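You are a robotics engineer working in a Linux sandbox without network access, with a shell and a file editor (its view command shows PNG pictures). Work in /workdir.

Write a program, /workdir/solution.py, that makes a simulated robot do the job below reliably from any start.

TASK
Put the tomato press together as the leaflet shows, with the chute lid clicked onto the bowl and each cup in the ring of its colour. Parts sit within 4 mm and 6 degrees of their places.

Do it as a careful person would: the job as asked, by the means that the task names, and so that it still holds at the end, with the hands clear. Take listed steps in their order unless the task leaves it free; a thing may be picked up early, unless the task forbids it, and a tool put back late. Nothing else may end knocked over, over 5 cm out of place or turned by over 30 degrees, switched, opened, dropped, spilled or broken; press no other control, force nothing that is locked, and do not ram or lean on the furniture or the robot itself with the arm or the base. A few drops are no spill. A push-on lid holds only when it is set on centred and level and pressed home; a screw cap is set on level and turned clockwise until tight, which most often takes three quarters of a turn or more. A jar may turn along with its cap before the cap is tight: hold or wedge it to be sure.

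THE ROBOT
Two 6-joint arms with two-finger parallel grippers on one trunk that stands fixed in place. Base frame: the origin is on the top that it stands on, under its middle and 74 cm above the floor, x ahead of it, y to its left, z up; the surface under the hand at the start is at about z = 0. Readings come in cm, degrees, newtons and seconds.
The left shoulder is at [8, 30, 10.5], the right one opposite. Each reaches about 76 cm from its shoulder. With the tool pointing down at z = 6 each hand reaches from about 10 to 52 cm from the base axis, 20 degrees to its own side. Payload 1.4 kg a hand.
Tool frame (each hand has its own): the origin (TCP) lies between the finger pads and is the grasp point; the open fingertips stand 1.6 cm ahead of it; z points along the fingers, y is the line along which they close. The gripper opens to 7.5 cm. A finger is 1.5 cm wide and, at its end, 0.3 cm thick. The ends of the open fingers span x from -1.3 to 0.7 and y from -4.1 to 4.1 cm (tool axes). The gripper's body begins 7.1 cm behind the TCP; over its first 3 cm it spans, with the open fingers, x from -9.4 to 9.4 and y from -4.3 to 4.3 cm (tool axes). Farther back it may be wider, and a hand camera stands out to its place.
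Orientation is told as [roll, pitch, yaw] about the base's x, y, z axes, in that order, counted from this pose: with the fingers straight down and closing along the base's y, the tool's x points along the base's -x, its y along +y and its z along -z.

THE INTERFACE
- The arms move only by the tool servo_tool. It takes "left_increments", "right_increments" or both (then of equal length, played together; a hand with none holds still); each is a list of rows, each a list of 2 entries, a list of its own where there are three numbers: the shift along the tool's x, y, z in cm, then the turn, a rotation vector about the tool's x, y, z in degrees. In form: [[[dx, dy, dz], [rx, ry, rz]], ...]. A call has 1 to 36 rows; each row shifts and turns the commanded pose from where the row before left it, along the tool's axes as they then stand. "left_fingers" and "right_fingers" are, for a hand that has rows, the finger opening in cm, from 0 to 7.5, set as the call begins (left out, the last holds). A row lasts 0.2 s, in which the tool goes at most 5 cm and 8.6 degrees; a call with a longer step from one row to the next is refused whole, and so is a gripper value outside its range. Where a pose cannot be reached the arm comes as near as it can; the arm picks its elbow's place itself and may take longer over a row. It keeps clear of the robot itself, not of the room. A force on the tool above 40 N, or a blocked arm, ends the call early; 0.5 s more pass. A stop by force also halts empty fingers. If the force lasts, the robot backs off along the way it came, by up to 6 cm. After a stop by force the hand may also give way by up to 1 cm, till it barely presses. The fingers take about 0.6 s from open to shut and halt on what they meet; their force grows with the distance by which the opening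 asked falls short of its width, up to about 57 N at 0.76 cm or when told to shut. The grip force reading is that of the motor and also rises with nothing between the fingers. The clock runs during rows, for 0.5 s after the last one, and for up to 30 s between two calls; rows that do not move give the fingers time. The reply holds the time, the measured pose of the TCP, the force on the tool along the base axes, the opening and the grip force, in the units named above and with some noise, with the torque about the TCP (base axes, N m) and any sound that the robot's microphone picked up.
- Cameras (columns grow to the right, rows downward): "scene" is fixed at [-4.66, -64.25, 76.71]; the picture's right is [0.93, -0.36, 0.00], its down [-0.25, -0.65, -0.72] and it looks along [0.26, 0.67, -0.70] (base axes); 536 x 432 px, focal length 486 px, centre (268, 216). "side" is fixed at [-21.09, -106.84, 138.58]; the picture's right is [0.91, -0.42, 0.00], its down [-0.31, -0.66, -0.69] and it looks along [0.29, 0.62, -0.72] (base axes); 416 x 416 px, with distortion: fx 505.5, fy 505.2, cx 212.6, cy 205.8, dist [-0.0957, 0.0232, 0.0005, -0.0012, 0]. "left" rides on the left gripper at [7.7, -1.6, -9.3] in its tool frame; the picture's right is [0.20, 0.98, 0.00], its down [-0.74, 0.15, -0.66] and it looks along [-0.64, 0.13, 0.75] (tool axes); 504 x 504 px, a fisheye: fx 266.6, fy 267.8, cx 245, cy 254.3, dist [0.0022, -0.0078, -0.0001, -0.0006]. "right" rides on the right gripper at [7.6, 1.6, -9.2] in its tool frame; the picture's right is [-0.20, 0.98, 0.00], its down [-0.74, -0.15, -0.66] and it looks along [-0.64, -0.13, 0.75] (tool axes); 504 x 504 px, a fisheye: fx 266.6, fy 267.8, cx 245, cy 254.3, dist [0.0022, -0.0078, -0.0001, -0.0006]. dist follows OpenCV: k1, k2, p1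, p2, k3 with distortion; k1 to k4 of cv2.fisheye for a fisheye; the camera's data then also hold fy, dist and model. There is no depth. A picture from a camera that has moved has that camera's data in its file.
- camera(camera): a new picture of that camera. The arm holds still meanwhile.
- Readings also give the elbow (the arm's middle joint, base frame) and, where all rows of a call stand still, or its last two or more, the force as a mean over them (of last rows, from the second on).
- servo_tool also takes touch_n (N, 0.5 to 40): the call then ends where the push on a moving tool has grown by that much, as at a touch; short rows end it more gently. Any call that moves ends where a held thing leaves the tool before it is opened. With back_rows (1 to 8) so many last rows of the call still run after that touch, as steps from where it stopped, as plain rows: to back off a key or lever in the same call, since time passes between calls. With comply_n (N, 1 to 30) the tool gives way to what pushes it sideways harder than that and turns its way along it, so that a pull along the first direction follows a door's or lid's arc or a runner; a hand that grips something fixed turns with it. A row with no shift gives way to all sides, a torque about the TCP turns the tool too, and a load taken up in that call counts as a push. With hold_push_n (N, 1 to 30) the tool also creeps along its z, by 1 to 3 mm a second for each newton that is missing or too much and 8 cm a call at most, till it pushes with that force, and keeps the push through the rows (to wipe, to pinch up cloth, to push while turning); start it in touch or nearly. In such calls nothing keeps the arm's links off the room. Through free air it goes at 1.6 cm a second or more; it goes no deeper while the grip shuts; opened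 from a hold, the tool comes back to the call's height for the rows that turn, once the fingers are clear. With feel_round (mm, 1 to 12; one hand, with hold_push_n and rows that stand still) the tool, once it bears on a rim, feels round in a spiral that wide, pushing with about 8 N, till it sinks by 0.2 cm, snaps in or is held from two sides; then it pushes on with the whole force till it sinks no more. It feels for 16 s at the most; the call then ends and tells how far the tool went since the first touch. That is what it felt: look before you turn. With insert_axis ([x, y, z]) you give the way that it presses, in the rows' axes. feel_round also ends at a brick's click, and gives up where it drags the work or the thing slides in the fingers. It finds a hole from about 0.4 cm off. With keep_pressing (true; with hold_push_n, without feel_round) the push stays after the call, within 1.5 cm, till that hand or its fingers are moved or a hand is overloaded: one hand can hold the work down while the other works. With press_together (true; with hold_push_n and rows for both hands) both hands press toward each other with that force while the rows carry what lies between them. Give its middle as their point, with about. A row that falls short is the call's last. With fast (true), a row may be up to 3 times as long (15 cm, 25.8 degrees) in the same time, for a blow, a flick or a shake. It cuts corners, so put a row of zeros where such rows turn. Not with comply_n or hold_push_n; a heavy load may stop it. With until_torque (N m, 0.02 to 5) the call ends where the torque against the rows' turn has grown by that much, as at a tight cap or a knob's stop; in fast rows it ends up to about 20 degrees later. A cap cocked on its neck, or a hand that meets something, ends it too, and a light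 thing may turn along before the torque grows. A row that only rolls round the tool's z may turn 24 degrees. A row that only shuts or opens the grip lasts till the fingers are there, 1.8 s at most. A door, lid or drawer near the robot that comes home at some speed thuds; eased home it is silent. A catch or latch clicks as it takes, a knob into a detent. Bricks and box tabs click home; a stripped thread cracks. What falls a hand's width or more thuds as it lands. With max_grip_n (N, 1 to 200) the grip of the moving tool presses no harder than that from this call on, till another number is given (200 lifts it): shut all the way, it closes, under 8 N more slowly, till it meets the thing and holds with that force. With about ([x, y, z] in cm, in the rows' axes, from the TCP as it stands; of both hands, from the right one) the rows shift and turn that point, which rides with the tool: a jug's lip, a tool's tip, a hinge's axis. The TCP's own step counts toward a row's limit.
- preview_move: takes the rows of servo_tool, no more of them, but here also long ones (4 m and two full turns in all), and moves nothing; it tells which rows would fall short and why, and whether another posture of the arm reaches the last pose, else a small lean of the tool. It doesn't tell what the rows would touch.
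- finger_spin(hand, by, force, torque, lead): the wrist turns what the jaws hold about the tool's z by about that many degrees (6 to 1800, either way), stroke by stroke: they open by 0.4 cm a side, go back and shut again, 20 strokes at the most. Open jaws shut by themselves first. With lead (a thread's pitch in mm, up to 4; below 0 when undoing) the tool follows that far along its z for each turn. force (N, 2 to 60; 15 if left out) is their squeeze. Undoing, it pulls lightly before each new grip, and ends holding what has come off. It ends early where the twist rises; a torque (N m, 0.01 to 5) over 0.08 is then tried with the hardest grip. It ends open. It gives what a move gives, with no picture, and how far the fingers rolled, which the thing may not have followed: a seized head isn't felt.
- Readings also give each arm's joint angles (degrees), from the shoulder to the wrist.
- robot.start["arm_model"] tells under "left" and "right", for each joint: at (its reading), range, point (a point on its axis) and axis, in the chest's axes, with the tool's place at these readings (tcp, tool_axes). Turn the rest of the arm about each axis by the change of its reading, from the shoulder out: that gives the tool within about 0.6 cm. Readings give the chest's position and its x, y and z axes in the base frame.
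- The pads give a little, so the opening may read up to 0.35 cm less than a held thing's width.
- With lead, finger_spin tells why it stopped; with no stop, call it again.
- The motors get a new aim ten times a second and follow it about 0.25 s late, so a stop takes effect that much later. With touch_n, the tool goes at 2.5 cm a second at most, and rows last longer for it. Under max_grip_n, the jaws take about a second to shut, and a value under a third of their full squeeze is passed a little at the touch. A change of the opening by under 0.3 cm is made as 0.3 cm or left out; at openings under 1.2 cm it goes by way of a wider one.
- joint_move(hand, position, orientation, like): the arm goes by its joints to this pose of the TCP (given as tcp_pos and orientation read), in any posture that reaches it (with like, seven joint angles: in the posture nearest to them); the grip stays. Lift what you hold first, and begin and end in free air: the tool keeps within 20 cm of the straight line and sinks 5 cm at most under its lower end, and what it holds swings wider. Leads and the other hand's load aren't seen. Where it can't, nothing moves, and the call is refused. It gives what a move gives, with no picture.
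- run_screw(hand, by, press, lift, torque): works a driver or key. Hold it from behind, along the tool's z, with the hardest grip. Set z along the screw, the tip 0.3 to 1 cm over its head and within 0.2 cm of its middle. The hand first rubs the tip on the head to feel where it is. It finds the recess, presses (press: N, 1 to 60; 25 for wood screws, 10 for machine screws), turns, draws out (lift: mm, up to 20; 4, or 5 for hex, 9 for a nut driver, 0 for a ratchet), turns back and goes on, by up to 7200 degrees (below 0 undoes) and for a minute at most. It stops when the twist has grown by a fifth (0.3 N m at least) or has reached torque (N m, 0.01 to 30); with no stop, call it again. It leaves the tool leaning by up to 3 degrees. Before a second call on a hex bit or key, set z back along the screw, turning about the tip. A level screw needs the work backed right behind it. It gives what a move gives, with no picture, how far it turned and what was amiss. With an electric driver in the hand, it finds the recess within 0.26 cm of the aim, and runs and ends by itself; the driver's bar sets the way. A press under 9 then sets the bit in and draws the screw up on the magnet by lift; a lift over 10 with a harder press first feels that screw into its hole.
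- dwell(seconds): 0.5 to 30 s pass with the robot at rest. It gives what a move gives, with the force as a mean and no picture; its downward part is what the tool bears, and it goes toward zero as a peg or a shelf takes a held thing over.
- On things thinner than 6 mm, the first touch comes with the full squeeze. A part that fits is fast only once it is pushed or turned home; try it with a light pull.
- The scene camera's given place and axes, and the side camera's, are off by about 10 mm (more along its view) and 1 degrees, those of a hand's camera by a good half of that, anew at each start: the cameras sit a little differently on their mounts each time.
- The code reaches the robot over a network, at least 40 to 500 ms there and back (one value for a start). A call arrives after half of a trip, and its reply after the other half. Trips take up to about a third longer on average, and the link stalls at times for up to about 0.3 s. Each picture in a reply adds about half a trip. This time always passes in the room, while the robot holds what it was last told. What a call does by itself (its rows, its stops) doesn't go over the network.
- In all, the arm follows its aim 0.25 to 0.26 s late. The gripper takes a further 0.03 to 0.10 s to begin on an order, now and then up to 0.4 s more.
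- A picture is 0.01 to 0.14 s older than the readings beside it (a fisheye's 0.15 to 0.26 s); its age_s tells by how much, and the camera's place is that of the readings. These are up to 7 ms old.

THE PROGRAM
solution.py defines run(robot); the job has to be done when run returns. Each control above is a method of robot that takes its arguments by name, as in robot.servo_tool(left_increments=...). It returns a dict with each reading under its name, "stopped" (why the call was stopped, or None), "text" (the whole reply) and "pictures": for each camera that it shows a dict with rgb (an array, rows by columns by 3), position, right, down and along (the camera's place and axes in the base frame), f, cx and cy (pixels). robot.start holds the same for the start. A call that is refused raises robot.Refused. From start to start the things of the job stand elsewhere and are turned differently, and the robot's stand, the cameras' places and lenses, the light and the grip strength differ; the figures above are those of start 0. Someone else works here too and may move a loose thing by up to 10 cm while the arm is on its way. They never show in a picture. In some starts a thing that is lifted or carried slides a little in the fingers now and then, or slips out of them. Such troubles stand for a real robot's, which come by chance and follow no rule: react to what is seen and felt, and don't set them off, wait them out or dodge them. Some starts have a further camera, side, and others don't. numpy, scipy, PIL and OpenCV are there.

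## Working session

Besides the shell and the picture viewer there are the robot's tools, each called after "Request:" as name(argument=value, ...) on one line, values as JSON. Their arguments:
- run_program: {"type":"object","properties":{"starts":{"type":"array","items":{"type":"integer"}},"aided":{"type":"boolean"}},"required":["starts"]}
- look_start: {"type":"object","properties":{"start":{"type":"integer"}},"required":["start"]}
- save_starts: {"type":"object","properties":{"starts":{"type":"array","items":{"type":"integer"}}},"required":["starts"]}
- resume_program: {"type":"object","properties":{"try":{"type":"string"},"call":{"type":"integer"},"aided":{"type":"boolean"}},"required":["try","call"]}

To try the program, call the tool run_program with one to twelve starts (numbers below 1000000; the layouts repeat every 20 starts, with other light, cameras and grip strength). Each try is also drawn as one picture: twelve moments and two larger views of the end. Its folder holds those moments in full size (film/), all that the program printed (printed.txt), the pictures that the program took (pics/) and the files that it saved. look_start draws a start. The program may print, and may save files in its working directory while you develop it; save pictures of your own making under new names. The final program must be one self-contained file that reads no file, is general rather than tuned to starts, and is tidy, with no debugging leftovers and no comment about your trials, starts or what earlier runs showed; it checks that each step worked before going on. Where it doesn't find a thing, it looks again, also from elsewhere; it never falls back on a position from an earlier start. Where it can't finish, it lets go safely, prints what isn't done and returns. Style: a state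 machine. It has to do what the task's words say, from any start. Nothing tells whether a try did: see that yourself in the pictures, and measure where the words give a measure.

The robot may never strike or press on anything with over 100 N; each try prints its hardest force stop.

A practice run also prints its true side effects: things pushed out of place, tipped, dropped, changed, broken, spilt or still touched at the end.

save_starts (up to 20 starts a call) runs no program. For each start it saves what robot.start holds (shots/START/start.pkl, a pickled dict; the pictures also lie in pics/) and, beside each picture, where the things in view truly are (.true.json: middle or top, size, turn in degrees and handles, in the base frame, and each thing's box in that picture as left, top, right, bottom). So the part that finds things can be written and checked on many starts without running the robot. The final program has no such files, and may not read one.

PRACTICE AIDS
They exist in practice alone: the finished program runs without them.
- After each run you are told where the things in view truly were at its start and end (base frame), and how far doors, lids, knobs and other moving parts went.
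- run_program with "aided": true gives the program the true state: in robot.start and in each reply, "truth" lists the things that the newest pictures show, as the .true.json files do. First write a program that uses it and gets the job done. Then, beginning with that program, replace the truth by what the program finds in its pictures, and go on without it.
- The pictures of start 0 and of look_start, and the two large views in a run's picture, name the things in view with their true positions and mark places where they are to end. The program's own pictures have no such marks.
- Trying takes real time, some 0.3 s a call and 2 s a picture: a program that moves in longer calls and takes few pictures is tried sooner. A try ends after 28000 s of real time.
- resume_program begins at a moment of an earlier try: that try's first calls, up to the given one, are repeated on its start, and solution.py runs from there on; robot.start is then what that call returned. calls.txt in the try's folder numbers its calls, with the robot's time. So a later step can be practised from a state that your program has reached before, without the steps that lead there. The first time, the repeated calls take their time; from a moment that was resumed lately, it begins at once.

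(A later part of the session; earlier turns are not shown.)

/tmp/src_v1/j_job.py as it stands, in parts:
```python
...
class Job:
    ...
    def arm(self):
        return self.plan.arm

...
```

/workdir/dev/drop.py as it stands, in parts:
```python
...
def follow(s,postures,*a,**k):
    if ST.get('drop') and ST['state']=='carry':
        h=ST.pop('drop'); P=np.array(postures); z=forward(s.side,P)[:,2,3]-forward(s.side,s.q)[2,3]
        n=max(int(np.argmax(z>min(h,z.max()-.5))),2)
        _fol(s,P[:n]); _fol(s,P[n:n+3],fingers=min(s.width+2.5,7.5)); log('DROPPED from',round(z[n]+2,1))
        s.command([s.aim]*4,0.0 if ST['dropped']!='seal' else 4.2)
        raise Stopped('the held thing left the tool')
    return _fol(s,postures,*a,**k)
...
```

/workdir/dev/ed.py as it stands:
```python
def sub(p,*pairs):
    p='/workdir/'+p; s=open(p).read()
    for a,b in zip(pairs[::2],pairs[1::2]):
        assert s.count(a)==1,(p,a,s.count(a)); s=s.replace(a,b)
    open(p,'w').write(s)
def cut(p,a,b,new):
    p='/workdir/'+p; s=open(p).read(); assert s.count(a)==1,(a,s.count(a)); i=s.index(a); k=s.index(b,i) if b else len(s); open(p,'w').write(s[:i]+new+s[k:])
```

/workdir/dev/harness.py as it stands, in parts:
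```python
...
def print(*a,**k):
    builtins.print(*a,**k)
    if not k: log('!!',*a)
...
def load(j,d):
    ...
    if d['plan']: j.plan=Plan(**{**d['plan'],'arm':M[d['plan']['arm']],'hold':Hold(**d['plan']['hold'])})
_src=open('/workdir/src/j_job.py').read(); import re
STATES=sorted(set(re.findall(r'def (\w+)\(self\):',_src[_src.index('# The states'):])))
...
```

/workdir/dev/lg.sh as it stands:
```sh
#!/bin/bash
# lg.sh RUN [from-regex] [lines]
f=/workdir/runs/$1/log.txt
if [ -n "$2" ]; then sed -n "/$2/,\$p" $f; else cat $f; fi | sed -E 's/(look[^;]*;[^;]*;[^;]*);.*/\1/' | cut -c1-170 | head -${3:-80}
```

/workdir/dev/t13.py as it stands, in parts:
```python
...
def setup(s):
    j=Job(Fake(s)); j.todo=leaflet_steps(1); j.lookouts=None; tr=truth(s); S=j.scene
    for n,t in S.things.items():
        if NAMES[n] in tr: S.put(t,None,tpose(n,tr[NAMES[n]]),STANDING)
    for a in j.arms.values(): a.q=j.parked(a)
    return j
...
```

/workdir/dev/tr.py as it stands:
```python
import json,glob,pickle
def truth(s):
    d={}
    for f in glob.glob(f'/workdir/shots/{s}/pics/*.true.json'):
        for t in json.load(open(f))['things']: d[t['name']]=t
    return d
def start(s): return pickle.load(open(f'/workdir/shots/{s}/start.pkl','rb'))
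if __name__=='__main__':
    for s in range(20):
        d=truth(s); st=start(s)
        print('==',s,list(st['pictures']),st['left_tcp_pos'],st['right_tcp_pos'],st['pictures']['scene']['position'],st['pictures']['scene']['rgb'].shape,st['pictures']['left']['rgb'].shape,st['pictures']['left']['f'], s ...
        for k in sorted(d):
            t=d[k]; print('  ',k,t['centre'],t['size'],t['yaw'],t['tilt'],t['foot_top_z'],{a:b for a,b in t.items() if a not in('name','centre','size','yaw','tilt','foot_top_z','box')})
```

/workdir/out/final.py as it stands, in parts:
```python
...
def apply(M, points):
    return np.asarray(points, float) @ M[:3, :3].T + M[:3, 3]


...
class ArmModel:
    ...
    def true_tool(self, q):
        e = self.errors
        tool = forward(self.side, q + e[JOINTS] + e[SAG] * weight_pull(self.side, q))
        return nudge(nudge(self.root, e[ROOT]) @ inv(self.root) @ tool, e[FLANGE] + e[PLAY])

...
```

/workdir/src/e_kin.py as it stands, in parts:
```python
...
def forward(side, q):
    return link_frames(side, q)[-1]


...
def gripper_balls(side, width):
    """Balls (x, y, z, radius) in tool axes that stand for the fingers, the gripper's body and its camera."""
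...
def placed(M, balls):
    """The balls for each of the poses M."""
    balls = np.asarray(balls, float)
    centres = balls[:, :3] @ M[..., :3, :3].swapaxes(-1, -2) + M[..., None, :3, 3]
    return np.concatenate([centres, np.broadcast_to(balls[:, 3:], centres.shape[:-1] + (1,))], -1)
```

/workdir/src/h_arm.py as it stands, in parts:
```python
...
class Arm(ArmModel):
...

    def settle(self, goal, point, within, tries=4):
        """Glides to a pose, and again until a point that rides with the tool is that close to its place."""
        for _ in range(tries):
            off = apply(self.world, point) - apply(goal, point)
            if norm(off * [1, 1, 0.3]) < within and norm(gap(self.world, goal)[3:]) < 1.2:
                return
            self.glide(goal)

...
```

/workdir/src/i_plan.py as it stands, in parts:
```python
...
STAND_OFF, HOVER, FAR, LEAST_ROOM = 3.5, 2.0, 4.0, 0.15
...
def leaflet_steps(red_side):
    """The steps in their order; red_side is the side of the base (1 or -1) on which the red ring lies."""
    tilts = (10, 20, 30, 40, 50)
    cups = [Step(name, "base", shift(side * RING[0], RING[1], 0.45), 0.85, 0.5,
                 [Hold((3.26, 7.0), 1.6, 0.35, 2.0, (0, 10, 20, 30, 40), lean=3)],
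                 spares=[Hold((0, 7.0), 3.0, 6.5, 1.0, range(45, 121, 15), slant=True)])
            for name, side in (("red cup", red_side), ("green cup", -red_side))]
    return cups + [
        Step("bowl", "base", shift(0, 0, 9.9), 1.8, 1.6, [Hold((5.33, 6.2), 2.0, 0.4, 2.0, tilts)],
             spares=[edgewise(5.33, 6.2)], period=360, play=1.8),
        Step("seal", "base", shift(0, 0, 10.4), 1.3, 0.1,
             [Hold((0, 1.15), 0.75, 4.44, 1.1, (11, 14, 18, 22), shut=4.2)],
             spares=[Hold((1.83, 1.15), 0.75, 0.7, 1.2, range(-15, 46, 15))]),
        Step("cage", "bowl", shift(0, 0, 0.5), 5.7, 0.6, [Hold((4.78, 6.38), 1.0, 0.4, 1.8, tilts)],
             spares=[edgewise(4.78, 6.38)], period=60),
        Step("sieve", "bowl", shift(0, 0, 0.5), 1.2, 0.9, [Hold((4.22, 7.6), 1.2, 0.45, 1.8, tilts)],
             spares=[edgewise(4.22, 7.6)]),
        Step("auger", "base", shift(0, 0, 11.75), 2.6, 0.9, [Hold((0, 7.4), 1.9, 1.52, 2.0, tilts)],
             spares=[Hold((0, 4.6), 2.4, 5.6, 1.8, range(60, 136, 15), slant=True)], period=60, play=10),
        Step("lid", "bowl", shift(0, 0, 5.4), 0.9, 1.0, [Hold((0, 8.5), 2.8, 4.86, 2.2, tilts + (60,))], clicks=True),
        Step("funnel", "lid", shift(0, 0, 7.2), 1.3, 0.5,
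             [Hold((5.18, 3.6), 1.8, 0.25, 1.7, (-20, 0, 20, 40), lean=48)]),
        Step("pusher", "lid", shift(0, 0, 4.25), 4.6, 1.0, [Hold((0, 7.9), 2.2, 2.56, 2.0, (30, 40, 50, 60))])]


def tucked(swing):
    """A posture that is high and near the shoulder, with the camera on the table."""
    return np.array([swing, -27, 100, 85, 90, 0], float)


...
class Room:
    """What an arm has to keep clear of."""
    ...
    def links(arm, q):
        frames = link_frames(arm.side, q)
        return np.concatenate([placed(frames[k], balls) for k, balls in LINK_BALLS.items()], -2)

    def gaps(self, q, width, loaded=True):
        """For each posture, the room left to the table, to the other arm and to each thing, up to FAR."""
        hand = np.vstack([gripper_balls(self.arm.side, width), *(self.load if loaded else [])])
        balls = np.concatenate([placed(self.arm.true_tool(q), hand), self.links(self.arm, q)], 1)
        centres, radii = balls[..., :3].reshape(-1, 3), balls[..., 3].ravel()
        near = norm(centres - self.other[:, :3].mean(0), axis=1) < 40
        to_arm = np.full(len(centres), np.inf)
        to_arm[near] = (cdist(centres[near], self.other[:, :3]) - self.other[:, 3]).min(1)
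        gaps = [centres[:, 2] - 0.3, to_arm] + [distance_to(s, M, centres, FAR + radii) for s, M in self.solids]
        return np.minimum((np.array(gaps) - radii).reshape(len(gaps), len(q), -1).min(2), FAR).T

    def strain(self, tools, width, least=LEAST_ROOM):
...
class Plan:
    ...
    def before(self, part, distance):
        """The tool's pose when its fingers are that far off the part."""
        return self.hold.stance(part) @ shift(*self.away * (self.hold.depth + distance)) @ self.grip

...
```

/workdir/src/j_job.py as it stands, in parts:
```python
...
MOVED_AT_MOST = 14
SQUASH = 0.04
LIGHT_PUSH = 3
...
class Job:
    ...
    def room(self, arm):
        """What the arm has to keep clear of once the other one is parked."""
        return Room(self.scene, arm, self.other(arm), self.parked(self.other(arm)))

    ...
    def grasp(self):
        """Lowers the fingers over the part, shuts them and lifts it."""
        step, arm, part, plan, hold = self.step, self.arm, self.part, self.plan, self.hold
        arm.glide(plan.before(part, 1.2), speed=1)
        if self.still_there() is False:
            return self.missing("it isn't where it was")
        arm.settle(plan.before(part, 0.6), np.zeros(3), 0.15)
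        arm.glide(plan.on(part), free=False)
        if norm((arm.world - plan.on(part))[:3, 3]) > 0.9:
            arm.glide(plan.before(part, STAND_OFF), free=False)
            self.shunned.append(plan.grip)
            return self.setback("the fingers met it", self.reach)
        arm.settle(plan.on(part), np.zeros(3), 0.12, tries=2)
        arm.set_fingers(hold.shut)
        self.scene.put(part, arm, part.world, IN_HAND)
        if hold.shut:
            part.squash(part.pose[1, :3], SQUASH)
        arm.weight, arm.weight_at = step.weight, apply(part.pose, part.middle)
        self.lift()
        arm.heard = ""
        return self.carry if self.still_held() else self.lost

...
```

```bash
cd /workdir; dev/lg.sh 019_start21 'choose.*sieve' 14; echo ...; dev/lg.sh 019_start21 'choose.*auger' 62 | grep -v move; echo; dev/lg.sh 019_start21 'choose.*pusher' 8
```

```text
choose #122 sieve 654s
  plan left tilt 30 drop 1.1 cost 8.4
reach #122 sieve 657s
    move#123 l n35 err -0.08 -0.24 0.04 dq 0.4 F [3.0, 0.6, 2.0] w 2.29
  look31#124 l False sieve 0.12/198 d0.11 a0.3 MISS; pusher 0.73/47 d0.08 a0.4
     truth -33.62 -6.46 4.20 [0.4, 8.0] tilt 0 yaw 3.0 | est -38.39 -13.96 4.10 yaw -36
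!! sieve: it isn't where it was
  plan left tilt 30 drop 1.1 cost 8.4
seek #124 sieve 683s
    find sieve {'fallen': True} True 27.27 43.88 0.31 tilt 0
choose #124 sieve 686s
  plan left tilt 30 drop 1.1 cost 8.1
reach #124 sieve 687s
    move#125 l n10 err -0.05 -0.01 -0.05 dq 0.5 F [-3.2, -0.3, -2.5] w 2.29
...
choose #146 auger 809s
!! auger: no grip takes it from where it is to its seat
relay #146 auger 809s
reach #146 auger aside 816s
  look38#149 r True auger 0.68/134 d0.06 a0.1
     truth 38.95 -20.86 3.70 [0.0, 7.4] tilt 0 yaw -114.0 | est 39.10 -20.57 3.65 yaw 66
  plan right tilt 0 drop 0.0 cost 4.2
grasp #149 auger aside 850s
  look39#151 r True auger 0.69/147 d0.16 a0.3
     truth 38.95 -20.86 3.70 [0.0, 7.4] tilt 0 yaw -114.0 | est 39.11 -20.57 3.65 yaw 65
    ## servo_tool {} right hand out of reach, approached as far as the arm can: row 2 (row 2: the arm would meet the robot's body; short by 0.3 cm and 0.0 degrees)
!! auger: the arm was stopped: out of reach
recover #153 auger aside 867s
  look40#155 r None auger 0.67/144 d0.12 a0.2
     truth 38.95 -20.86 3.70 [0.0, 7.4] tilt 0 yaw -114.0 | est 39.11 -20.57 3.65 yaw 65
choose #155 auger aside 873s
!! auger: no grip takes it from where it is to its seat
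relay #155 auger 873s
reach #155 auger aside 883s
  look41#157 r True auger 0.66/148 d0.10 a0.0
     truth 38.95 -20.86 3.70 [0.0, 7.4] tilt 0 yaw -114.0 | est 39.11 -20.57 3.65 yaw 59
  plan right tilt 0 drop 0.0 cost 5.2
grasp #157 auger aside 905s
  look42#159 r True auger 0.69/153 d0.12 a0.2
     truth 38.95 -20.86 3.70 [0.0, 7.4] tilt 0 yaw -114.0 | est 39.10 -20.57 3.65 yaw 66
    fingers 0.00 -> 1.48 50.6
  look43#164 r True auger 0.79/142 d0.10 a0.3
     inhand -0.04 -0.00 0.07 -0.02 0.40 -0.44 | off seat 12.99 -12.16 1.65 tilt 0.8 yaw 65.6
     truth 38.85 -20.85 5.60 [1.8, 9.3] tilt 0 yaw -114.0 | est 39.14 -20.68 5.58 yaw 66
carry #164 auger aside 926s
  look44#166 r True auger 0.77/142 d0.03 a0.3; red cup 0.80/67 d0.20 a0.1; bowl 0.76/59 d0.12 a0.2
     inhand -0.03 0.01 0.09 0.01 0.15 -0.20 | off seat 0.04 0.31 2.50 tilt 0.5 yaw 120.0
     truth 26.08 -8.43 6.60 [2.8, 10.4] tilt 1 yaw -60.0 | est 26.21 -8.29 6.47 yaw 120
  plan right tilt 0 drop 0.0 cost 5.2
enter #166 auger aside 938s
  look45#168 r True auger 0.76/143 d0.01 a0.1; red cup 0.78/60 d0.11 a0.1; bowl 0.73/47 d0.07 a0.0
     inhand -0.02 0.01 0.09 0.03 0.10 -0.12 | off seat 0.01 0.12 1.22 tilt 0.2 yaw 120.2
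     truth 26.08 -8.53 5.30 [1.6, 9.1] tilt 1 yaw -60.0 | est 26.16 -8.46 5.19 yaw 120
lower #170 auger aside 952s
release #171 auger aside 955s
    fingers 2.32 -> 2.29 0.0
check #173 auger aside 957s
  look46#174 r True auger 0.76/154 d0.11 a0.7; red cup 0.78/75 d0.04 a0.0; bowl 0.76/70 d0.08 a0.0
     truth 25.98 -8.53 4.10 [0.4, 7.8] tilt 0 yaw -60.0 | est 26.09 -8.33 3.98 yaw 120
choose #174 auger 961s
  plan left tilt 30 drop 0.0 cost 4.0

choose #247 pusher 1242s
!! pusher: no grip takes it from where it is to its seat
relay #247 pusher 1242s
reach #247 pusher aside 1250s
    move#249 r n46 err -0.26 0.20 -0.05 dq 0.7 F [1.7, -0.8, 3.1] w 1.04
    move#250 l n20 err -0.09 -0.39 -0.08 dq 0.9 F [0.6, 0.3, 2.3] w 4.59
  look65#251 l True pusher 0.74/103 d0.13 a0.1
     truth -28.17 -13.06 4.40 [0.4, 8.3] tilt 0 yaw 3.0 | est -28.04 -13.29 4.21 yaw -54
```

```bash
cd /workdir; dev/lg.sh 019_start9 'grasp.*seal' 85; echo; echo =====;  dev/lg.sh 019_start19 'grasp.*seal' 36
```

```text
grasp #72 seal 394s
    move#73 l n4 err -0.00 0.04 -0.00 dq 0.3 F [1.0, 2.2, 2.9] w 5.59
  look20#74 l True seal 0.81/107 d0.23 a0.3; green cup 0.78/33 d0.08 a0.4; base 0.79/145 d0.12 a0.3
     truth -18.98 -9.19 1.00 [0.4, 1.6] tilt 0 yaw 117.0 | est -18.86 -9.28 0.94 yaw -90
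    move#75 l n3 err 0.12 0.06 -0.07 dq 0.3 F [1.5, 2.0, 2.0] w 5.59
    move#76 l n4 err -0.06 -0.01 0.01 dq 0.5 F [0.1, 0.8, 3.0] w 5.59 push 0
    fingers 4.20 -> 4.2 1.0
    move#78 l n5 err 0.01 0.00 -0.05 dq 0.2 F [-0.3, 0.5, -2.7] w 4.2
  look21#79 l True seal 0.72/102 d0.24 a1.1; green cup 0.77/25 d0.01 a0.1; base 0.80/149 d0.11 a0.2
     inhand 0.06 0.14 -0.03 -1.23 0.03 0.22 | off seat -18.71 -9.40 -8.26 tilt 1.3 yaw -89.7
     truth -18.98 -9.19 2.90 [2.3, 3.5] tilt 0 yaw 117.0 | est -18.70 -9.41 2.74 yaw -90
carry #79 seal 416s
    move#81 l n36 err 0.17 -0.25 0.14 dq 0.9 F [-3.1, 4.8, -3.3] w 4.2
  look22#82 l True seal 0.69/100 d0.05 a0.4; green cup 0.65/45 d0.23 a0.1; red cup 0.60/95 d0.37 a0.3
     inhand 0.05 0.10 -0.02 -1.62 0.06 0.84 | off seat 0.18 -0.01 7.21 tilt 0.7 yaw 0.7
     truth 0.10 -0.10 18.40 [17.7, 19.0] tilt 2 yaw -154.0 | est 0.18 -0.00 18.21 yaw 1
  plan left tilt 14 drop 0.3 cost 14.4
enter #82 seal 435s
    move#83 l n4 err -0.06 -0.05 -0.11 dq 0.4 F [5.8, -3.1, 4.1] w 4.2
    move#84 l n6 err -0.14 0.08 0.03 dq 0.4 F [4.0, -3.5, 1.8] w 4.33
  look23#85 l True seal 0.76/60 d0.09 a2.7; green cup 0.86/57 d0.17 a0.3; red cup 0.68/100 d0.21 a0.2
     inhand 0.07 0.19 -0.03 1.01 -0.48 0.80 | off seat -0.02 -0.08 2.08 tilt 2.8 yaw -0.2
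     truth -0.11 -0.29 13.20 [12.6, 13.9] tilt 2 yaw -154.0 | est -0.02 -0.11 13.08 yaw -0
    move#86 l n3 err -0.14 0.09 0.21 dq 0.6 F [-5.6, 3.1, -0.3] w 4.33
    move#87 l n2 err -0.07 0.05 0.19 dq 0.3 F [-5.6, 2.8, -0.3] w 4.33
    move#88 l n2 err 0.05 -0.05 -0.13 dq 0.2 F [-2.8, 2.1, 0.4] w 4.33
    move#89 l n2 err -0.16 0.08 -0.04 dq 0.5 F [0.7, -1.5, -0.3] w 4.33
lower #89 seal 457s
    move#90 l n5 err -0.25 0.18 0.90 dq 1.1 F [3.7, -3.3, 5.4] w 4.33 push 0
    move#91 l n4 err -0.20 0.20 0.29 dq 0.8 F [-1.6, 0.5, 6.6] w 4.33 push 3
release #91 seal 465s
    fingers 5.24 -> 5.22 0.0
    move#93 l n6 err 0.04 0.08 0.12 dq 0.2 F [-4.5, 4.1, -2.9] w 5.22 push 0
check #93 seal 471s
  look24#94 l True seal 0.63/67 d0.48 a3.2; green cup 0.87/67 d0.13 a0.2; red cup 0.65/103 d0.21 a0.1
     off seat 0.08 0.07 0.52 tilt 3.3 yaw 0.0
     truth -0.22 -0.38 11.90 [10.2, 13.6] tilt 22 yaw -157.0 | est 0.07 0.04 11.52 yaw 0
!! seal: it doesn't sit right
choose #94 seal 475s
  plan left tilt 14 drop 0.3 cost 16.0
reach #94 seal 476s
    move#95 l n16 err 0.01 0.04 0.04 dq 0.6 F [-5.6, 2.2, -4.1] w 5.53
  look25#96 l True seal 0.67/72 d0.23 a19.4; green cup 0.62/66 d0.25 a0.3; red cup 0.67/58 d0.12 a0.2
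     off seat 0.11 -0.19 0.68 tilt 22.3 yaw -2.2
     truth -0.22 -0.38 11.90 [10.2, 13.6] tilt 22 yaw -157.0 | est -0.01 -0.38 11.64 yaw -2
  plan left tilt 14 drop 0.3 cost 16.6
grasp #96 seal 488s
    move#97 l n4 err -0.03 -0.05 -0.01 dq 0.8 F [6.6, -4.0, 2.5] w 5.53
  look26#98 l True seal 0.54/46 d0.19 a0.7; green cup 0.72/73 d0.16 a0.4; red cup 0.68/63 d0.09 a0.2
     off seat 0.14 -0.20 0.68 tilt 22.4 yaw -2.4
     truth -0.22 -0.38 11.90 [10.2, 13.6] tilt 22 yaw -157.0 | est 0.01 -0.39 11.63 yaw -2
    move#99 l n2 err 0.12 0.03 -0.27 dq 0.3 F [3.0, -1.2, 1.5] w 5.53
    move#100 l n3 err -0.02 0.03 0.07 dq 0.6 F [6.0, -3.6, 2.5] w 5.53 push 0
    fingers 4.20 -> 4.22 58.2
    ## servo_tool {} stopped in row 9 (left hand): the held thing left the tool; the commanded pose is now the measured one
!! seal: the arm was stopped: stopped in row 9 (left hand): the held thing left the tool; the commanded pose is now the measured one
recover #102 seal 512s
    move#103 l n5 err -0.01 0.04 -0.01 dq 0.5 F [-6.0, 3.2, -4.8] w 4.14 push 0
  look27#104 l False seal 0.18/106 d0.15 a1.0 MISS; green cup 0.59/67 d0.17 a0.3; red cup 0.65/58 d0.07 a0.1
     inhand 0.12 0.15 0.00 18.22 -11.92 -0.03 | off seat -0.05 -0.35 7.08 tilt 22.9 yaw -2.3
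     truth 0.01 0.01 11.10 [10.5, 11.7] tilt 0 yaw -152.0 | est -0.18 -0.55 18.03 yaw -2
lost #104 seal 517s
!! seal: it left the fingers over its seat
release #104 seal 517s
    fingers 5.24 -> 5.24 0.2
    move#106 l n4 err 0.04 -0.08 -0.10 dq 0.9 F [-4.6, 4.6, -5.2] w 5.24 push 0
check #106 seal 520s
  look28#107 l True seal 0.76/72 d0.26 a0.3; green cup 0.59/69 d0.07 a0.2; red cup 0.68/60 d0.09 a0.1
     off seat 0.12 -0.02 -0.11 tilt 0.3 yaw -2.3
     truth 0.01 0.01 11.10 [10.5, 11.7] tilt 0 yaw -152.0 | est 0.11 -0.02 10.89 yaw -2
choose #107 cage 523s
  plan left tilt 30 drop 1.1 cost 8.0
reach #107 cage 526s
    move#108 l n21 err 0.05 -0.02 -0.09 dq 0.4 F [5.6, 0.1, 2.1] w 2.15
  look29#109 l True cage 0.74/449 d0.12 a0.4; bowl 0.66/21 d0.05 a0.1
     truth -21.38 3.71 3.60 [0.4, 6.8] tilt 0 yaw 1.0 | est -21.43 3.43 3.57 yaw -118
  plan left tilt 30 drop 1.1 cost 8.1
grasp #109 cage 540s
    move#110 l n4 err -0.05 0.04 -0.11 dq 0.6 F [0.6, -0.9, 2.0] w 2.15
  look30#111 l True cage 0.72/469 d0.11 a0.3; bowl 0.64/17 d0.03 a0.1
     truth -21.38 3.71 3.60 [0.4, 6.8] tilt 0 yaw 1.0 | est -21.43 3.44 3.57 yaw -118
    move#112 l n3 err 0.14 -0.04 -0.06 dq 0.3 F [-0.7, -0.1, 2.9] w 2.15
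    move#113 l n4 err -0.04 -0.01 0.03 dq 0.4 F [-0.2, -0.1, 2.6] w 2.15 push 0
    fingers 0.00 -> 0.36 58.8
    move#115 l n5 err 0.19 0.04 0.18 dq 0.4 F [0.4, -0.7, -3.9] w 0.36

=====
grasp #83 seal 485s
    move#84 l n4 err 0.03 -0.09 0.02 dq 0.2 F [0.4, -0.2, 2.0] w 5.56
  look20#85 l True seal 0.82/108 d0.05 a0.1; green cup 0.79/91 d0.16 a0.4; red cup 0.66/40 d0.09 a0.3
     truth -16.79 -6.64 1.00 [0.4, 1.6] tilt 0 yaw -89.0 | est -16.73 -6.73 0.99 yaw -97
    move#86 l n3 err 0.13 0.03 0.02 dq 0.3 F [0.0, -1.1, 2.2] w 5.56
    move#87 l n4 err -0.02 -0.04 0.00 dq 0.1 F [0.0, 0.8, 2.9] w 5.56 push 0
    fingers 4.20 -> 4.18 0.8
    move#89 l n5 err -0.32 0.05 -0.12 dq 0.4 F [0.4, 1.7, -3.4] w 4.18
  look21#90 l True seal 0.78/101 d0.19 a1.4; green cup 0.83/91 d0.12 a0.3; red cup 0.67/39 d0.02 a0.2
     inhand -0.01 0.00 -0.08 -1.16 0.54 0.29 | off seat -16.74 -6.98 -8.34 tilt 1.2 yaw -96.9
     truth -16.81 -6.84 2.60 [2.0, 3.2] tilt 0 yaw -90.0 | est -16.73 -6.98 2.66 yaw -97
carry #90 seal 505s
    move#91 l n29 err -0.14 -0.30 -0.10 dq 0.7 F [-5.9, 2.1, -4.8] w 4.16
  look22#92 l False seal 0.29/99 d0.06 a0.6 MISS; green cup 0.79/26 d0.21 a0.1; red cup 0.70/92 d0.18 a0.1
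     inhand -0.01 0.00 -0.08 -1.16 0.54 0.29 | off seat 0.44 -0.28 6.87 tilt 0.6 yaw -40.3
     truth -16.81 -6.84 1.00 [0.4, 1.6] tilt 0 yaw -93.0 | est 0.44 -0.28 17.87 yaw -40
  plan left tilt 18 drop 0.3 cost 14.2
lost #92 seal 522s
!! seal: it left the fingers over its seat
release #92 seal 522s
    fingers 5.24 -> 5.28 0.0
    move#94 l n4 err 0.10 -0.03 -0.04 dq 0.2 F [-7.3, 2.6, -5.4] w 5.28 push 0
check #94 seal 526s
  look23#95 l False seal 0.34/55 d0.49 a0.5 MISS; green cup 0.66/16 d0.05 a0.0; red cup 0.69/84 d0.12 a0.1
     off seat 0.00 0.00 0.00 tilt 0.0 yaw -40.3
     truth -16.81 -6.84 1.00 [0.4, 1.6] tilt 0 yaw -93.0 | est -0.00 0.00 11.00 yaw -40
    move#96 l n4 err 0.05 -0.11 0.04 dq 0.3 F [0.0, 0.3, -1.7] w 5.28
  look24#97 l False seal 0.31/86 d0.09 a1.3 MISS; red cup 0.57/29 d0.28 a0.3; base 0.69/76 d0.05 a0.2
     off seat 0.00 -0.00 -0.00 tilt 0.0 yaw -40.3
     truth -16.81 -6.84 1.00 [0.4, 1.6] tilt 0 yaw -93.0 | est 0.00 -0.00 11.00 yaw -40
!! seal: it isn't to be seen on its seat
seek #97 seal 540s
    find seal {'fallen': True} False 
    move#98 l n13 err 0.02 -0.08 0.09 dq 0.3 F [2.3, 0.5, 2.7] w 5.28
  look25#99 l None green cup 0.71/76 d0.31 a0.3; red cup 0.77/62 d0.04 a0.1; base 0.75/214 d0.06 a0.1
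     truth -16.81 -6.84 1.00 [0.4, 1.6] tilt 0 yaw -93.0 | est -0.04 0.00 11.01 yaw -40
```

```bash
cd /workdir; grep -h -o "row [0-9]*: the arm would[^)]*" runs/01[3-9]*/log.txt | sed -E 's/row [0-9]+: //' | sort | uniq -c; ls runs/019_start21/state15* runs/019_start19/state*recover*; cat dev/sv.py | head -40; cat dev/lib.py
```

```text
      1 the arm would meet the other arm; short by 0.3 cm and 1.0 degrees
      1 the arm would meet the other arm; short by 0.5 cm and 0.0 degrees
      1 the arm would meet the robot's body; short by 0.3 cm and 0.0 degrees
      1 the arm would meet the robot's body; short by 0.5 cm and 1.0 degrees
runs/019_start19/state163_recover.pkl
runs/019_start21/state153_recover.pkl
runs/019_start21/state155_choose.pkl
runs/019_start21/state155_reach.pkl
runs/019_start21/state155_relay.pkl
runs/019_start21/state157_grasp.pkl
# truth-initialised tracking on the survey snaps: colour statistics, scores
from lib import *
NAMES={'base':'tomato press base','green cup':'green skin cup','red cup':'red sauce cup','bowl':'press bowl','seal':'shaft seal','cage':'wiper cage','sieve':'sieve basket','auger':'press auger','lid':'chute lid','funnel':'feed funnel','pusher':'tomato pusher','white tray':'white drying tray','green tray':'green drying tray','leaflet':'press leaflet'}
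def tpose(n,t):
    M=pose(rot_z(t['yaw']),[*t['centre'][:2],t['foot_top_z'][0]])
    return M@shift(0,{'base':3.0,'bowl':.45}.get(n,0),0)
SV=(0,2,6,8,10,12,13,14,16,17,18,19)
def snaps(s): return [pickle.load(open(f'/workdir/runs/006_start{s}/snap00{i}_sur.pkl','rb')) for i in (3,4,5,2,1,6)]
import sys,glob,pickle,time,json,os
sys.path.insert(0,'/workdir/dev')
for _f in sorted(glob.glob('/workdir/src/*.py')): exec(compile(open(_f).read(),_f,'exec'))
from tr import truth,start
np.set_printoptions(precision=2,suppress=True,linewidth=170)
def grid(ims,n):
    ims=list(ims)
    while len(ims)%n: ims.append(np.zeros_like(ims[0]))
    return np.vstack([np.hstack(ims[i:i+n]) for i in range(0,len(ims),n)])
def crop(view,pix,size=400,text='',box=None,gamma=.75):
    P=np.concatenate([p for p in pix if len(p)]) if box is None else np.array(box)
    c=(P.min(0)+P.max(0))/2; r=max((P.max(0)-P.min(0)).max()/2+12,25); s=size/2/r
    A=np.array([[s,0,size/2-s*c[0]],[0,s,size/2-s*c[1]]])
    im=cv2.warpAffine((255*(view.rgb[:,:,::-1]/255.)**gamma).astype(np.uint8),A,(size,size),flags=cv2.INTER_CUBIC)
    for p,col in zip(pix,[(255,0,255),(0,255,255),(255,255,0),(0,255,0)]*9):
        for u in p: cv2.circle(im,tuple(np.rint((A@[*u,1])*8).astype(int)),7,col,-1,cv2.LINE_AA,3)
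    cv2.putText(im,text,(3,14),0,.45,(0,0,0),3); cv2.putText(im,text,(3,14),0,.45,(0,255,255),1)
    return im
```

```bash
cd /workdir/dev; grep -h "would meet the robot" ../runs/01[3-9]*/log.txt | cut -c1-200; cat > t21.py <<'EOF'
from lib import *
def info(f):
    d=pickle.load(open(f,'rb')); a=d['arms'][d['arm']]; q=a['q']; s=a['side']; T=forward(s,q)
    B=placed(T,gripper_balls(s,a['width'])); r=np.hypot(B[:,0]-6,B[:,1]-30*s)-B[:,3]
    lo=B[:,2]<14
    L=Room.links(type('A',(),{'side':s}),q)[:5]
    dl=(cdist(B[:,:3],L[:,:3])-B[:,3:]-L[:,3])
    k=np.argmin(np.where(lo,r,99))
    print(f[8:],d['arm'],q.round(),T[:3,3],'r',r[k].round(1),B[k],'link',dl.min().round(1))
for f in ['../runs/019_start21/state153_recover.pkl','../runs/019_start19/state163_recover.pkl']: info(f)
print()
R=[]
for f in glob.glob('../runs/01[4-9]*/state*_carry.pkl'):
    d=pickle.load(open(f,'rb')); a=d['arms'][d['arm']]; T=forward(a['side'],a['q'])
    if math.hypot(T[0,3]-6,T[1,3]-30*a['side'])<17: info(f)
EOF
python t21.py; python -c "
from lib import *
s=start(0); print(s['arm_model']['right'])" | cut -c1-1500
```

```text
    ## servo_tool {} right hand out of reach, approached as far as the arm can: row 2 (row 2: the arm would meet the robot's body; short by 0.5 cm and 1.0 degrees)
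    ## servo_tool {} right hand out of reach, approached as far as the arm can: row 2 (row 2: the arm would meet the robot's body; short by 0.3 cm and 0.0 degrees)
019_start21/state153_recover.pkl right [ -5. -22. 131.  74.  90.  -5.] [ 17.78 -31.31   9.02] r 11.2 [ 17.19 -29.48  10.31   0.  ] link -1.0
019_start19/state163_recover.pkl right [ 14. -31. 128.  80.  88.  -5.] [ 15.75 -27.18  11.75] r 9.5 [ 14.5  -25.7   13.04   0.  ] link -0.7

014_start3/state087_carry.pkl left [-19. -11. 134.  59.  90. -28.] [20.32 37.18  4.26] r 14.2 [21.34 34.11 12.46  1.7 ] link 2.2
014_start5/state085_carry.pkl left [-15. -14. 135.  55.  89.   7.] [22.49 33.6   4.26] r 7.1 [15.37 29.22 13.44  2.3 ] link 1.6
015_start8/state090_carry.pkl left [ -45.  -15.  137.   68.   72. -110.] [18.49 40.72  3.88] r 12.1 [16.48 35.95 12.17  0.  ] link 6.1
019_start19/state176_carry.pkl right [  3. -32. 135.  75.  88.  21.] [ 15.78 -27.16   9.1 ] r 8.1 [ 14.07 -29.85  13.79   0.  ] link 1.6
015_start25/state080_carry.pkl left [-15. -13. 135.  55.  89.   9.] [22.56 33.6   4.31] r 7.4 [15.6  29.02 13.51  2.3 ] link 1.9
019_start9/state231_carry.pkl left [  7. -26. 134.  75. 131.  97.] [21.82 35.81  9.65] r 12.1 [18.07 31.2  13.89  0.  ] link 6.4
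019_start21/state258_carry.pkl left [-19. -24. 129.  72. 105.  67.] [20.95 35.57  9.31] r 12.9 [18.22 34.13 12.82  0.  ] link 6.8
019_start21/state164_carry.pkl right [-12. -23. 131.  74.  89.  18.] [ 17.74 -30.88   8.95] r 10.4 [ 15.91 -33.09  13.82   0.  ] link 1.7
015_start13/state085_carry.pkl left [  -9.  -17.  138.   69.   70. -109.] [22.01 30.56  4.05] r 11.6 [19.27 30.01 13.42  1.7 ] link 5.7
017_start13/state072_carry.pkl left [ -1.  -9. 133.  58.  91.  -1.] [22.25 30.72  4.16] r 6.6 [14.87 28.89 13.97  2.3 ] link 1.3
017_start13/state085_carry.pkl left [ 12. -15. 137.  60.  91. -37.] [21.2  29.8   4.23] r 12.6 [19.97 26.76 12.41  1.7 ] link 3.0
019_start7/state146_carry.pkl right [ 21. -22. 132.  78. 128. 106.] [ 22.67 -31.     9.  ] r 13.2 [ 18.9  -27.01  13.45   0.  ] link 6.6
019_start25/state083_carry.pkl left [-13. -14. 135.  56.  89.   2.] [22.48 33.51  4.49] r 6.5 [14.82 29.96 13.59  2.3 ] link 1.1
{'at': [0.49, 25.88, 0.0, 73.58, 81.78, 89.32, 0.79], 'range': [[-148.0, 173.0], [-88.0, 118.0], [0.0, 0.0], [2.0, 175.0], [-88.0, 88.0], [2.0, 178.0], [-118.0, 118.0]], 'point': [[6.0, -30.0, -4.09], [8.0, -29.98, 0.0], [8.0, -29.98, 0.0], [19.52, -29.88, 23.76], [44.68, -29.67, 25.64], [48.46, -29.64, 18.16], [44.44, -29.63, 14.72]], 'axis': [[0.0, 0.0, 1.0], [-0.0085, 1.0, 0.0], [0.0, 0.0, 0.0], [-0.0085, 1.0, 0.0], [-0.0085, 1.0, 0.0], [-0.9997, -0.0085, 0.0218], [-0.0219, 0.0117, -0.9997]], 'slides': [False, False, False, False, False, False, False], 'tcp': [39.75, -29.46, 1.72], 'tool_axes': [[-0.9997, 0.0052, 0.0219], [0.0055, 0.9999, 0.0116], [-0.0219, 0.0117, -0.9997]]}
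```

```bash
cd /workdir/dev; cat > e1.py <<'EOF'
from ed import *
sub('src/i_plan.py',
'''        """For each posture, the room left to the table, to the other arm and to each thing, up to FAR."""
        hand = np.vstack([gripper_balls(self.arm.side, width), *(self.load if loaded else [])])
        balls = np.concatenate([placed(self.arm.true_tool(q), hand), self.links(self.arm, q)], 1)
''','''        """For each posture, the room left to the table, to the other arm, to each thing and to itself, up to FAR."""
        hand = np.vstack([gripper_balls(self.arm.side, width), *(self.load if loaded else [])])
        links, hand, bulky = self.links(self.arm, q), placed(self.arm.true_tool(q), hand), hand[:, 3] > 0
        body, upper_arm = hand[:, bulky, None], links[:, None, :len(LINK_BALLS[1])]
        to_itself = (norm((body - upper_arm)[..., :3], axis=-1) - (body + upper_arm)[..., 3]).min((1, 2)) + 0.3
        balls = np.concatenate([hand, links], 1)
''',
'''        return np.minimum((np.array(gaps) - radii).reshape(len(gaps), len(q), -1).min(2), FAR).T
''','''        gaps = (np.array(gaps) - radii).reshape(len(gaps), len(q), -1).min(2)
        return np.minimum(np.c_[gaps.T, to_itself], FAR)
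''')
sub('src/h_arm.py','''    def settle(self, goal, point, within, tries=4):
        """Glides to a pose, and again until a point that rides with the tool is that close to its place."""
        for _ in range(tries):
            off = apply(self.world, point) - apply(goal, point)
            if norm(off * [1, 1, 0.3]) < within and''','''    def settle(self, goal, point, within, tries=8):
        """Glides to a pose, and again until a point that rides with the tool is about that close to its place."""
        for k in range(tries):
            off = apply(self.world, point) - apply(goal, point)
            if norm(off * [1, 1, 0.3]) < within * 1.08 ** k and''')
sub('src/j_job.py',"arm.settle(plan.before(part, 0.6), np.zeros(3), 0.15)","arm.settle(plan.before(part, 0.6), np.zeros(3), 0.15, tries=4)")
sub('src/i_plan.py',"shut=4.2","shut=4.0")
sub('dev/drop.py',"else 4.2)","else 4.0)")
EOF
python e1.py; rm e1.py; grep -n "self.solids\b" ../src/i_plan.py; export OMP_NUM_THREADS=1 OPENBLAS_NUM_THREADS=1; python - <<'EOF'
from t13 import *
j=setup(1); a=j.arms['left']; print(j.room(a).gaps(np.array([tucked(10),[10,-2,80,84,90,0]]),7.5)[:,-1])
EOF
(python t13.py 1 5 16 19 2 & python t13.py 3 0 7 13 8; wait)
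```

```text
117:        self.solids = [(MAST, np.eye(4))] + [([s for s in t.solids if s.drawn or t.name not in TRAYS], t.world)
140:        gaps = [centres[:, 2] - 0.3, to_arm] + [distance_to(s, M, centres, FAR + radii) for s, M in self.solids]
[4. 4.]
1 red c r10 d0.0 c2.9 r131|green l20 d0.0 c3.0 r131|bowl l30 d0.0 c3.3 r121|seal l14 d0.3 c15.3 r222|cage l30 d1.1 c8.1 r121|sieve l30 d1.1 c8.4 r121|auger RELAY reach 10s|auger r0 d0.0 c4.4 r111|auger l30 d0.0 c4.0 r221|lid l40 d0.0 c2.5 r221|funne r51 d0.0 c4.6 r122|pushe l40 d0.3 c9.7 r131 31
3 red c r20 d0.0 c3.0 r131|green l10 d0.0 c2.9 r221|bowl l30 d0.0 c3.5 r121|seal RELAY reach 7s|seal l0 d0.3 c13.6 r132|seal l14 d0.3 c11.7 r222|cage l30 d1.1 c8.1 r121|sieve l30 d1.1 c8.0 r121|auger l30 d0.0 c4.5 r221|lid l40 d0.0 c2.4 r221|funne l51 d0.0 c4.4 r221|pushe l40 d0.3 c7.7 r131 35
5 red c r20 d0.0 c2.9 r121|green l10 d0.0 c3.1 r131|bowl l30 d0.0 c3.4 r121|seal l18 d0.3 c19.5 r222|cage l30 d1.1 c8.0 r121|sieve l30 d1.1 c8.1 r121|auger l40 d0.0 c5.9 r221|lid l40 d0.0 c2.5 r221|funne l51 d0.0 c4.5 r121|pushe l40 d0.3 c8.0 r131 19
0 red c r10 d0.0 c3.0 r121|green l10 d0.0 c3.1 r231|bowl l30 d0.0 c3.2 r121|seal l14 d0.3 c16.2 r222|cage l30 d1.1 c8.0 r121|sieve l30 d1.1 c8.4 r121|auger r40 d0.0 c6.8 r121|lid l40 d0.0 c2.5 r221|funne l51 d0.0 c4.3 r221|pushe r60 d0.5 c9.9 rm31 22
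7 red c r10 d0.0 c3.0 r131|green l10 d0.0 c3.0 r231|bowl l30 d0.0 c3.3 r121|seal l14 d0.3 c12.2 r132|cage l30 d1.1 c8.0 r121|sieve l30 d1.1 c8.3 r121|auger l50 d0.0 c6.3 r221|lid l40 d0.0 c2.5 r221|funne l51 d0.0 c4.4 r221|pushe l40 d0.3 c8.9 r131 27
16 red c r10 d0.0 c3.1 r121|green r10 d0.0 c2.6 r131|bowl RELAY reach 6s|bowl l15 d0.0 c2.9 r111|bowl r30 d0.0 c3.4 r121|seal r14 d0.3 c15.8 r232|cage r30 d1.1 c7.9 r221|sieve r30 d1.1 c7.9 r221|auger r30 d0.0 c3.8 r131|lid r40 d0.0 c2.2 r121|funne r51 d0.0 c4.3 r132|pushe r40 d0.3 c7.5 r231 36
19 red c r10 d0.0 c2.9 r121|green l20 d0.0 c3.1 r131|bowl l30 d0.0 c3.3 r121|seal l14 d0.3 c13.4 r222|cage l30 d1.1 c8.0 r121|sieve l30 d1.1 c8.3 r121|auger RELAY reach 10s|auger r0 d0.0 c5.5 r121|auger l30 d0.0 c4.0 r221|lid l40 d0.0 c2.5 r221|funne l51 d0.0 c4.4 r221|pushe l40 d0.3 c9.0 r131 36
13 red c r10 d0.0 c3.0 r131|green l20 d0.0 c3.1 r131|bowl l30 d0.0 c3.5 r121|seal RELAY reach 11s|seal l15 d0.5 c14.5 r221|seal l14 d0.3 c11.0 r122|cage l30 d1.1 c8.3 r131|sieve l30 d1.1 c8.2 r121|auger r40 d0.0 c6.0 r121|lid l40 d0.0 c2.5 r221|funne l51 d0.0 c4.4 r221|pushe l40 d0.3 c10.7 r121 40
2 red c r10 d0.0 c2.9 r131|green r10 d0.0 c3.1 r131|bowl l30 d0.0 c3.3 r121|seal l18 d0.3 c12.6 r121|cage l30 d1.1 c8.0 r121|sieve l30 d0.9 c8.8 r121|auger r30 d0.0 c4.4 r121|lid r40 d0.0 c2.6 r121|funne r51 d0.0 c4.6 r122|pushe r50 d0.3 c8.0 r221 24
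8 red c r20 d0.0 c2.9 r131|green l10 d0.0 c3.0 r131|bowl l30 d0.0 c3.7 r121|seal l18 d0.3 c17.1 r222|cage l30 d1.1 c8.1 r121|sieve l30 d1.1 c8.1 r121|auger l30 d0.0 c4.1 r221|lid l40 d0.0 c2.5 r221|funne l51 d0.0 c4.4 r221|pushe l40 d0.3 c7.8 r131 31
```

```bash
cd /workdir; sed -i 's/^SQUASH = 0.04/SQUASH = 0.08/' src/j_job.py; echo '{"until":"cage"}' > dev/cfg.json; cat dev/inh.py | head -40
```

```text
# table: at each 'enter' look: estimate against truth
import sys,re,glob
for d in sorted(sum((glob.glob(f'/workdir/runs/{a}*') for a in sys.argv[1:]),[])):
    L=open(d+'/log.txt').read().split('\n'); st=part=None
    for i,l in enumerate(L):
        m=re.match(r'(\w+) #\d+ (.*?) ?\d+s$',l)
        if m: st,part=m.groups()
        if st=='enter' and l.startswith('  look') and 'inhand' in L[i+1] and 'truth' in L[i+2]:
            g=[float(x) for x in L[i+1].split('|')[0].split()[1:]]; t=L[i+2].split(); tr=[float(x) for x in t[1:4]]; e=L[i+2].split('est')[1].split()
            sc=re.search(part.replace(' aside','')+r' ([\d.]+)/(\d+)',l)
            print(f'{d[-7:]:8s}{part:11s}',sc and sc.group(0).split()[-1],'inh',' '.join(f'{x:5.2f}' for x in g[:3]),' '.join(f'{x:5.1f}' for x in g[3:]),'| err',' '.join(f'{float(e[k])-tr[k]:5.2f}' for k in range(3)),'tilt',L[i+1].split('tilt')[1].split()[0],'true',t[t.index('tilt')+1],'dyaw',round((float(e[4])-float(t[t.index('yaw')+1])+30)%60-30) if part in('auger','bowl','cage') else '')
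```

Request:
run_program(starts=[19,9,18,2], aided=true)

```text
start 19: the program ran to its end; ended at 268 s after 100 calls; force stops 0; side effects: none; picture: runs/020_start19/film.png
truly, at the start (base frame, cm): tomato press base middle [33.2, 8.8, 7.5], turned -86.0 degrees; green skin cup middle [26.2, -15.4, 3.9], turned -83.0 degrees; red sauce cup middle [30.4, -30.6, 3.9], turned 72.0 degrees; press bowl middle [37.6, 45.9, 3.5], turned -86.0 degrees; shaft seal middle [28.4, 25.3, 1.0], turned -175.0 degrees; wiper cage middle [39.4, 30.4, 3.6], turned -86.0 degrees; sieve basket middle [21.3, 49.1, 4.2], turned -111.0 degrees; press auger middle [16.2, -27.7, 3.7], turned -110.0 degrees; feed funnel middle [43.6, -31.1, 2.2], turned -83.0 degrees; tomato pusher middle [23.2, 36.2, 4.4], turned -86.0 degrees; chute lid middle [41.7, -16.0, 4.7], turned -83.0 degrees; white drying tray middle [35.9, -24.2, 0.6], turned -83.0 degrees; green drying tray middle [31.9, 38.3, 0.6], turned -86.0 degrees; press leaflet middle [59.3, 8.9, 13.3], turned -90.0 degrees
truly, at the end (base frame, cm): tomato press base middle [33.2, 8.8, 7.5], turned -86.0 degrees; green skin cup middle [26.5, 14.1, 4.0], turned -69.0 degrees; red sauce cup middle [27.2, 2.6, 4.0], turned 94.0 degrees; press bowl middle [35.7, 9.1, 13.1], turned -86.0 degrees; shaft seal middle [36.2, 9.1, 11.1], turned -124.0 degrees; wiper cage middle [39.4, 30.4, 3.6], turned -86.0 degrees; sieve basket middle [21.3, 49.1, 4.2], turned -111.0 degrees; press auger middle [16.2, -27.7, 3.7], turned -110.0 degrees; feed funnel middle [43.6, -31.1, 2.2], turned -83.0 degrees; tomato pusher middle [23.2, 36.2, 4.4], turned -86.0 degrees; chute lid middle [41.7, -16.0, 4.7], turned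 -83.0 degrees; press leaflet middle [59.3, 8.9, 13.3], turned -90.0 degrees; white drying tray middle [35.9, -24.2, 0.6], turned -83.0 degrees; green drying tray middle [31.9, 38.3, 0.6], turned -86.0 degrees

start 9: the program ran to its end; ended at 299 s after 104 calls; force stops 0; side effects: none; picture: runs/020_start9/film.png
truly, at the start (base frame, cm): tomato press base middle [33.2, 8.8, 7.5], turned -86.0 degrees; green skin cup middle [27.5, -10.7, 3.9], turned 22.0 degrees; red sauce cup middle [25.9, -20.6, 3.9], turned -90.0 degrees; press bowl middle [36.2, 46.1, 3.5], turned -85.0 degrees; shaft seal middle [25.7, 27.3, 1.0], turned 31.0 degrees; wiper cage middle [38.4, 30.6, 3.6], turned -85.0 degrees; sieve basket middle [20.9, 48.5, 4.2], turned -16.0 degrees; press auger middle [23.4, -31.9, 4.1], turned -58.0 degrees; feed funnel middle [36.2, -30.3, 2.2], turned 87.0 degrees; tomato pusher middle [22.0, 36.0, 4.4], turned -85.0 degrees; chute lid middle [41.2, -13.2, 4.7], turned -90.0 degrees; white drying tray middle [34.4, -20.6, 0.6], turned -90.0 degrees; green drying tray middle [30.7, 38.4, 0.6], turned -85.0 degrees; press leaflet middle [60.4, 10.5, 13.3], turned -86.0 degrees
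truly, at the end (base frame, cm): tomato press base middle [33.2, 8.8, 7.5], turned -86.0 degrees; green skin cup middle [26.5, 14.1, 4.0], turned 49.0 degrees; red sauce cup middle [27.2, 2.7, 4.0], turned -85.0 degrees; press bowl middle [35.8, 9.0, 13.1], turned -87.0 degrees; shaft seal middle [36.2, 9.0, 11.1], turned -24.0 degrees; wiper cage middle [38.4, 30.6, 3.6], turned -85.0 degrees; sieve basket middle [20.9, 48.5, 4.2], turned -16.0 degrees; press auger middle [23.4, -31.9, 4.1], turned -58.0 degrees; feed funnel middle [36.2, -30.3, 2.2], turned 87.0 degrees; tomato pusher middle [22.0, 36.0, 4.4], turned -85.0 degrees; chute lid middle [41.2, -13.2, 4.7], turned -90.0 degrees; press leaflet middle [60.4, 10.5, 13.3], turned -86.0 degrees; white drying tray middle [34.4, -20.6, 0.6], turned -90.0 degrees; green drying tray middle [30.7, 38.4, 0.6], turned -85.0 degrees
seal: it isn't where it was
seal: it doesn't go onto its seat
seal: it left the fingers over its seat

start 18: the program ran to its end; ended at 271 s after 102 calls; force stops 0; side effects: none; picture: runs/020_start18/film.png
truly, at the start (base frame, cm): tomato press base middle [33.3, 18.6, 7.5], turned -87.0 degrees; green skin cup middle [26.9, -1.4, 3.9], turned -104.0 degrees; red sauce cup middle [27.0, -13.2, 3.9], turned -85.0 degrees; press bowl middle [35.3, 55.8, 3.5], turned -8.0 degrees; shaft seal middle [22.2, 38.0, 1.0], turned -88.0 degrees; wiper cage middle [32.8, 39.8, 3.6], turned 101.0 degrees; sieve basket middle [21.6, 56.8, 4.2], turned -88.0 degrees; press auger middle [8.7, -9.0, 3.7], turned -107.0 degrees; feed funnel middle [40.9, -23.1, 2.2], turned -162.0 degrees; tomato pusher middle [21.9, 46.4, 4.4], turned -88.0 degrees; chute lid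 middle [41.6, -4.4, 4.7], turned -85.0 degrees; green drying tray middle [30.7, 48.3, 0.6], turned -88.0 degrees; white drying tray middle [35.5, -12.4, 0.6], turned -85.0 degrees
truly, at the end (base frame, cm): tomato press base middle [33.3, 18.6, 7.5], turned -87.0 degrees; green skin cup middle [26.6, 24.1, 4.0], turned -81.0 degrees; red sauce cup middle [27.1, 12.6, 4.0], turned -94.0 degrees; press bowl middle [35.9, 18.7, 13.1], turned -87.0 degrees; shaft seal middle [36.3, 18.8, 11.1], turned -42.0 degrees; wiper cage middle [32.8, 39.8, 3.6], turned 101.0 degrees; sieve basket middle [21.6, 56.8, 4.2], turned -88.0 degrees; press auger middle [8.7, -9.0, 3.7], turned -107.0 degrees; feed funnel middle [40.9, -23.1, 2.2], turned -162.0 degrees; tomato pusher middle [21.9, 46.4, 4.4], turned -88.0 degrees; chute lid middle [41.6, -4.4, 4.7], turned -85.0 degrees; press leaflet middle [58.6, 30.6, 13.3], turned -87.0 degrees; green drying tray middle [30.7, 48.3, 0.6], turned -88.0 degrees; white drying tray middle [35.5, -12.4, 0.6], turned -85.0 degrees

start 2: the program ran to its end; ended at 300 s after 109 calls; force stops 0; side effects: none; picture: runs/020_start2/film.png
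truly, at the start (base frame, cm): tomato press base middle [33.2, -1.2, 7.5], turned -86.0 degrees; green skin cup middle [27.8, -20.4, 3.9], turned 24.0 degrees; red sauce cup middle [25.0, -31.8, 3.9], turned -92.0 degrees; press bowl middle [37.6, 35.9, 3.5], turned -86.0 degrees; shaft seal middle [28.7, 18.8, 1.0], turned 92.0 degrees; wiper cage middle [39.4, 20.4, 3.6], turned -86.0 degrees; sieve basket middle [21.1, 39.3, 4.2], turned -156.0 degrees; press auger middle [27.6, -42.5, 4.1], turned 72.0 degrees; feed funnel middle [42.5, -44.1, 2.2], turned 13.0 degrees; tomato pusher middle [19.9, 18.9, 4.4], turned -151.0 degrees; chute lid middle [40.6, -25.0, 4.7], turned -92.0 degrees; white drying tray middle [33.5, -32.1, 0.6], turned -92.0 degrees; green drying tray middle [31.9, 28.3, 0.6], turned -86.0 degrees; press leaflet middle [60.1, -0.1, 13.3], turned -90.0 degrees
truly, at the end (base frame, cm): tomato press base middle [33.2, -1.2, 7.5], turned -86.0 degrees; green skin cup middle [26.6, 4.2, 4.0], turned 78.0 degrees; red sauce cup middle [27.3, -7.3, 4.0], turned -83.0 degrees; press bowl middle [35.7, -1.0, 13.1], turned -86.0 degrees; shaft seal middle [36.2, -1.0, 11.1], turned 2.0 degrees; wiper cage middle [39.4, 20.4, 3.6], turned -86.0 degrees; sieve basket middle [21.1, 39.3, 4.2], turned -156.0 degrees; press auger middle [27.6, -42.5, 4.1], turned 72.0 degrees; feed funnel middle [42.5, -44.1, 2.2], turned 13.0 degrees; tomato pusher middle [19.9, 18.9, 4.4], turned -151.0 degrees; chute lid middle [40.6, -25.0, 4.7], turned -92.0 degrees; press leaflet middle [60.1, -0.1, 13.3], turned -90.0 degrees; white drying tray middle [33.5, -32.1, 0.6], turned -92.0 degrees; green drying tray middle [31.9, 28.3, 0.6], turned -86.0 degrees
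bowl: no grip takes it from where it is to its seat
```

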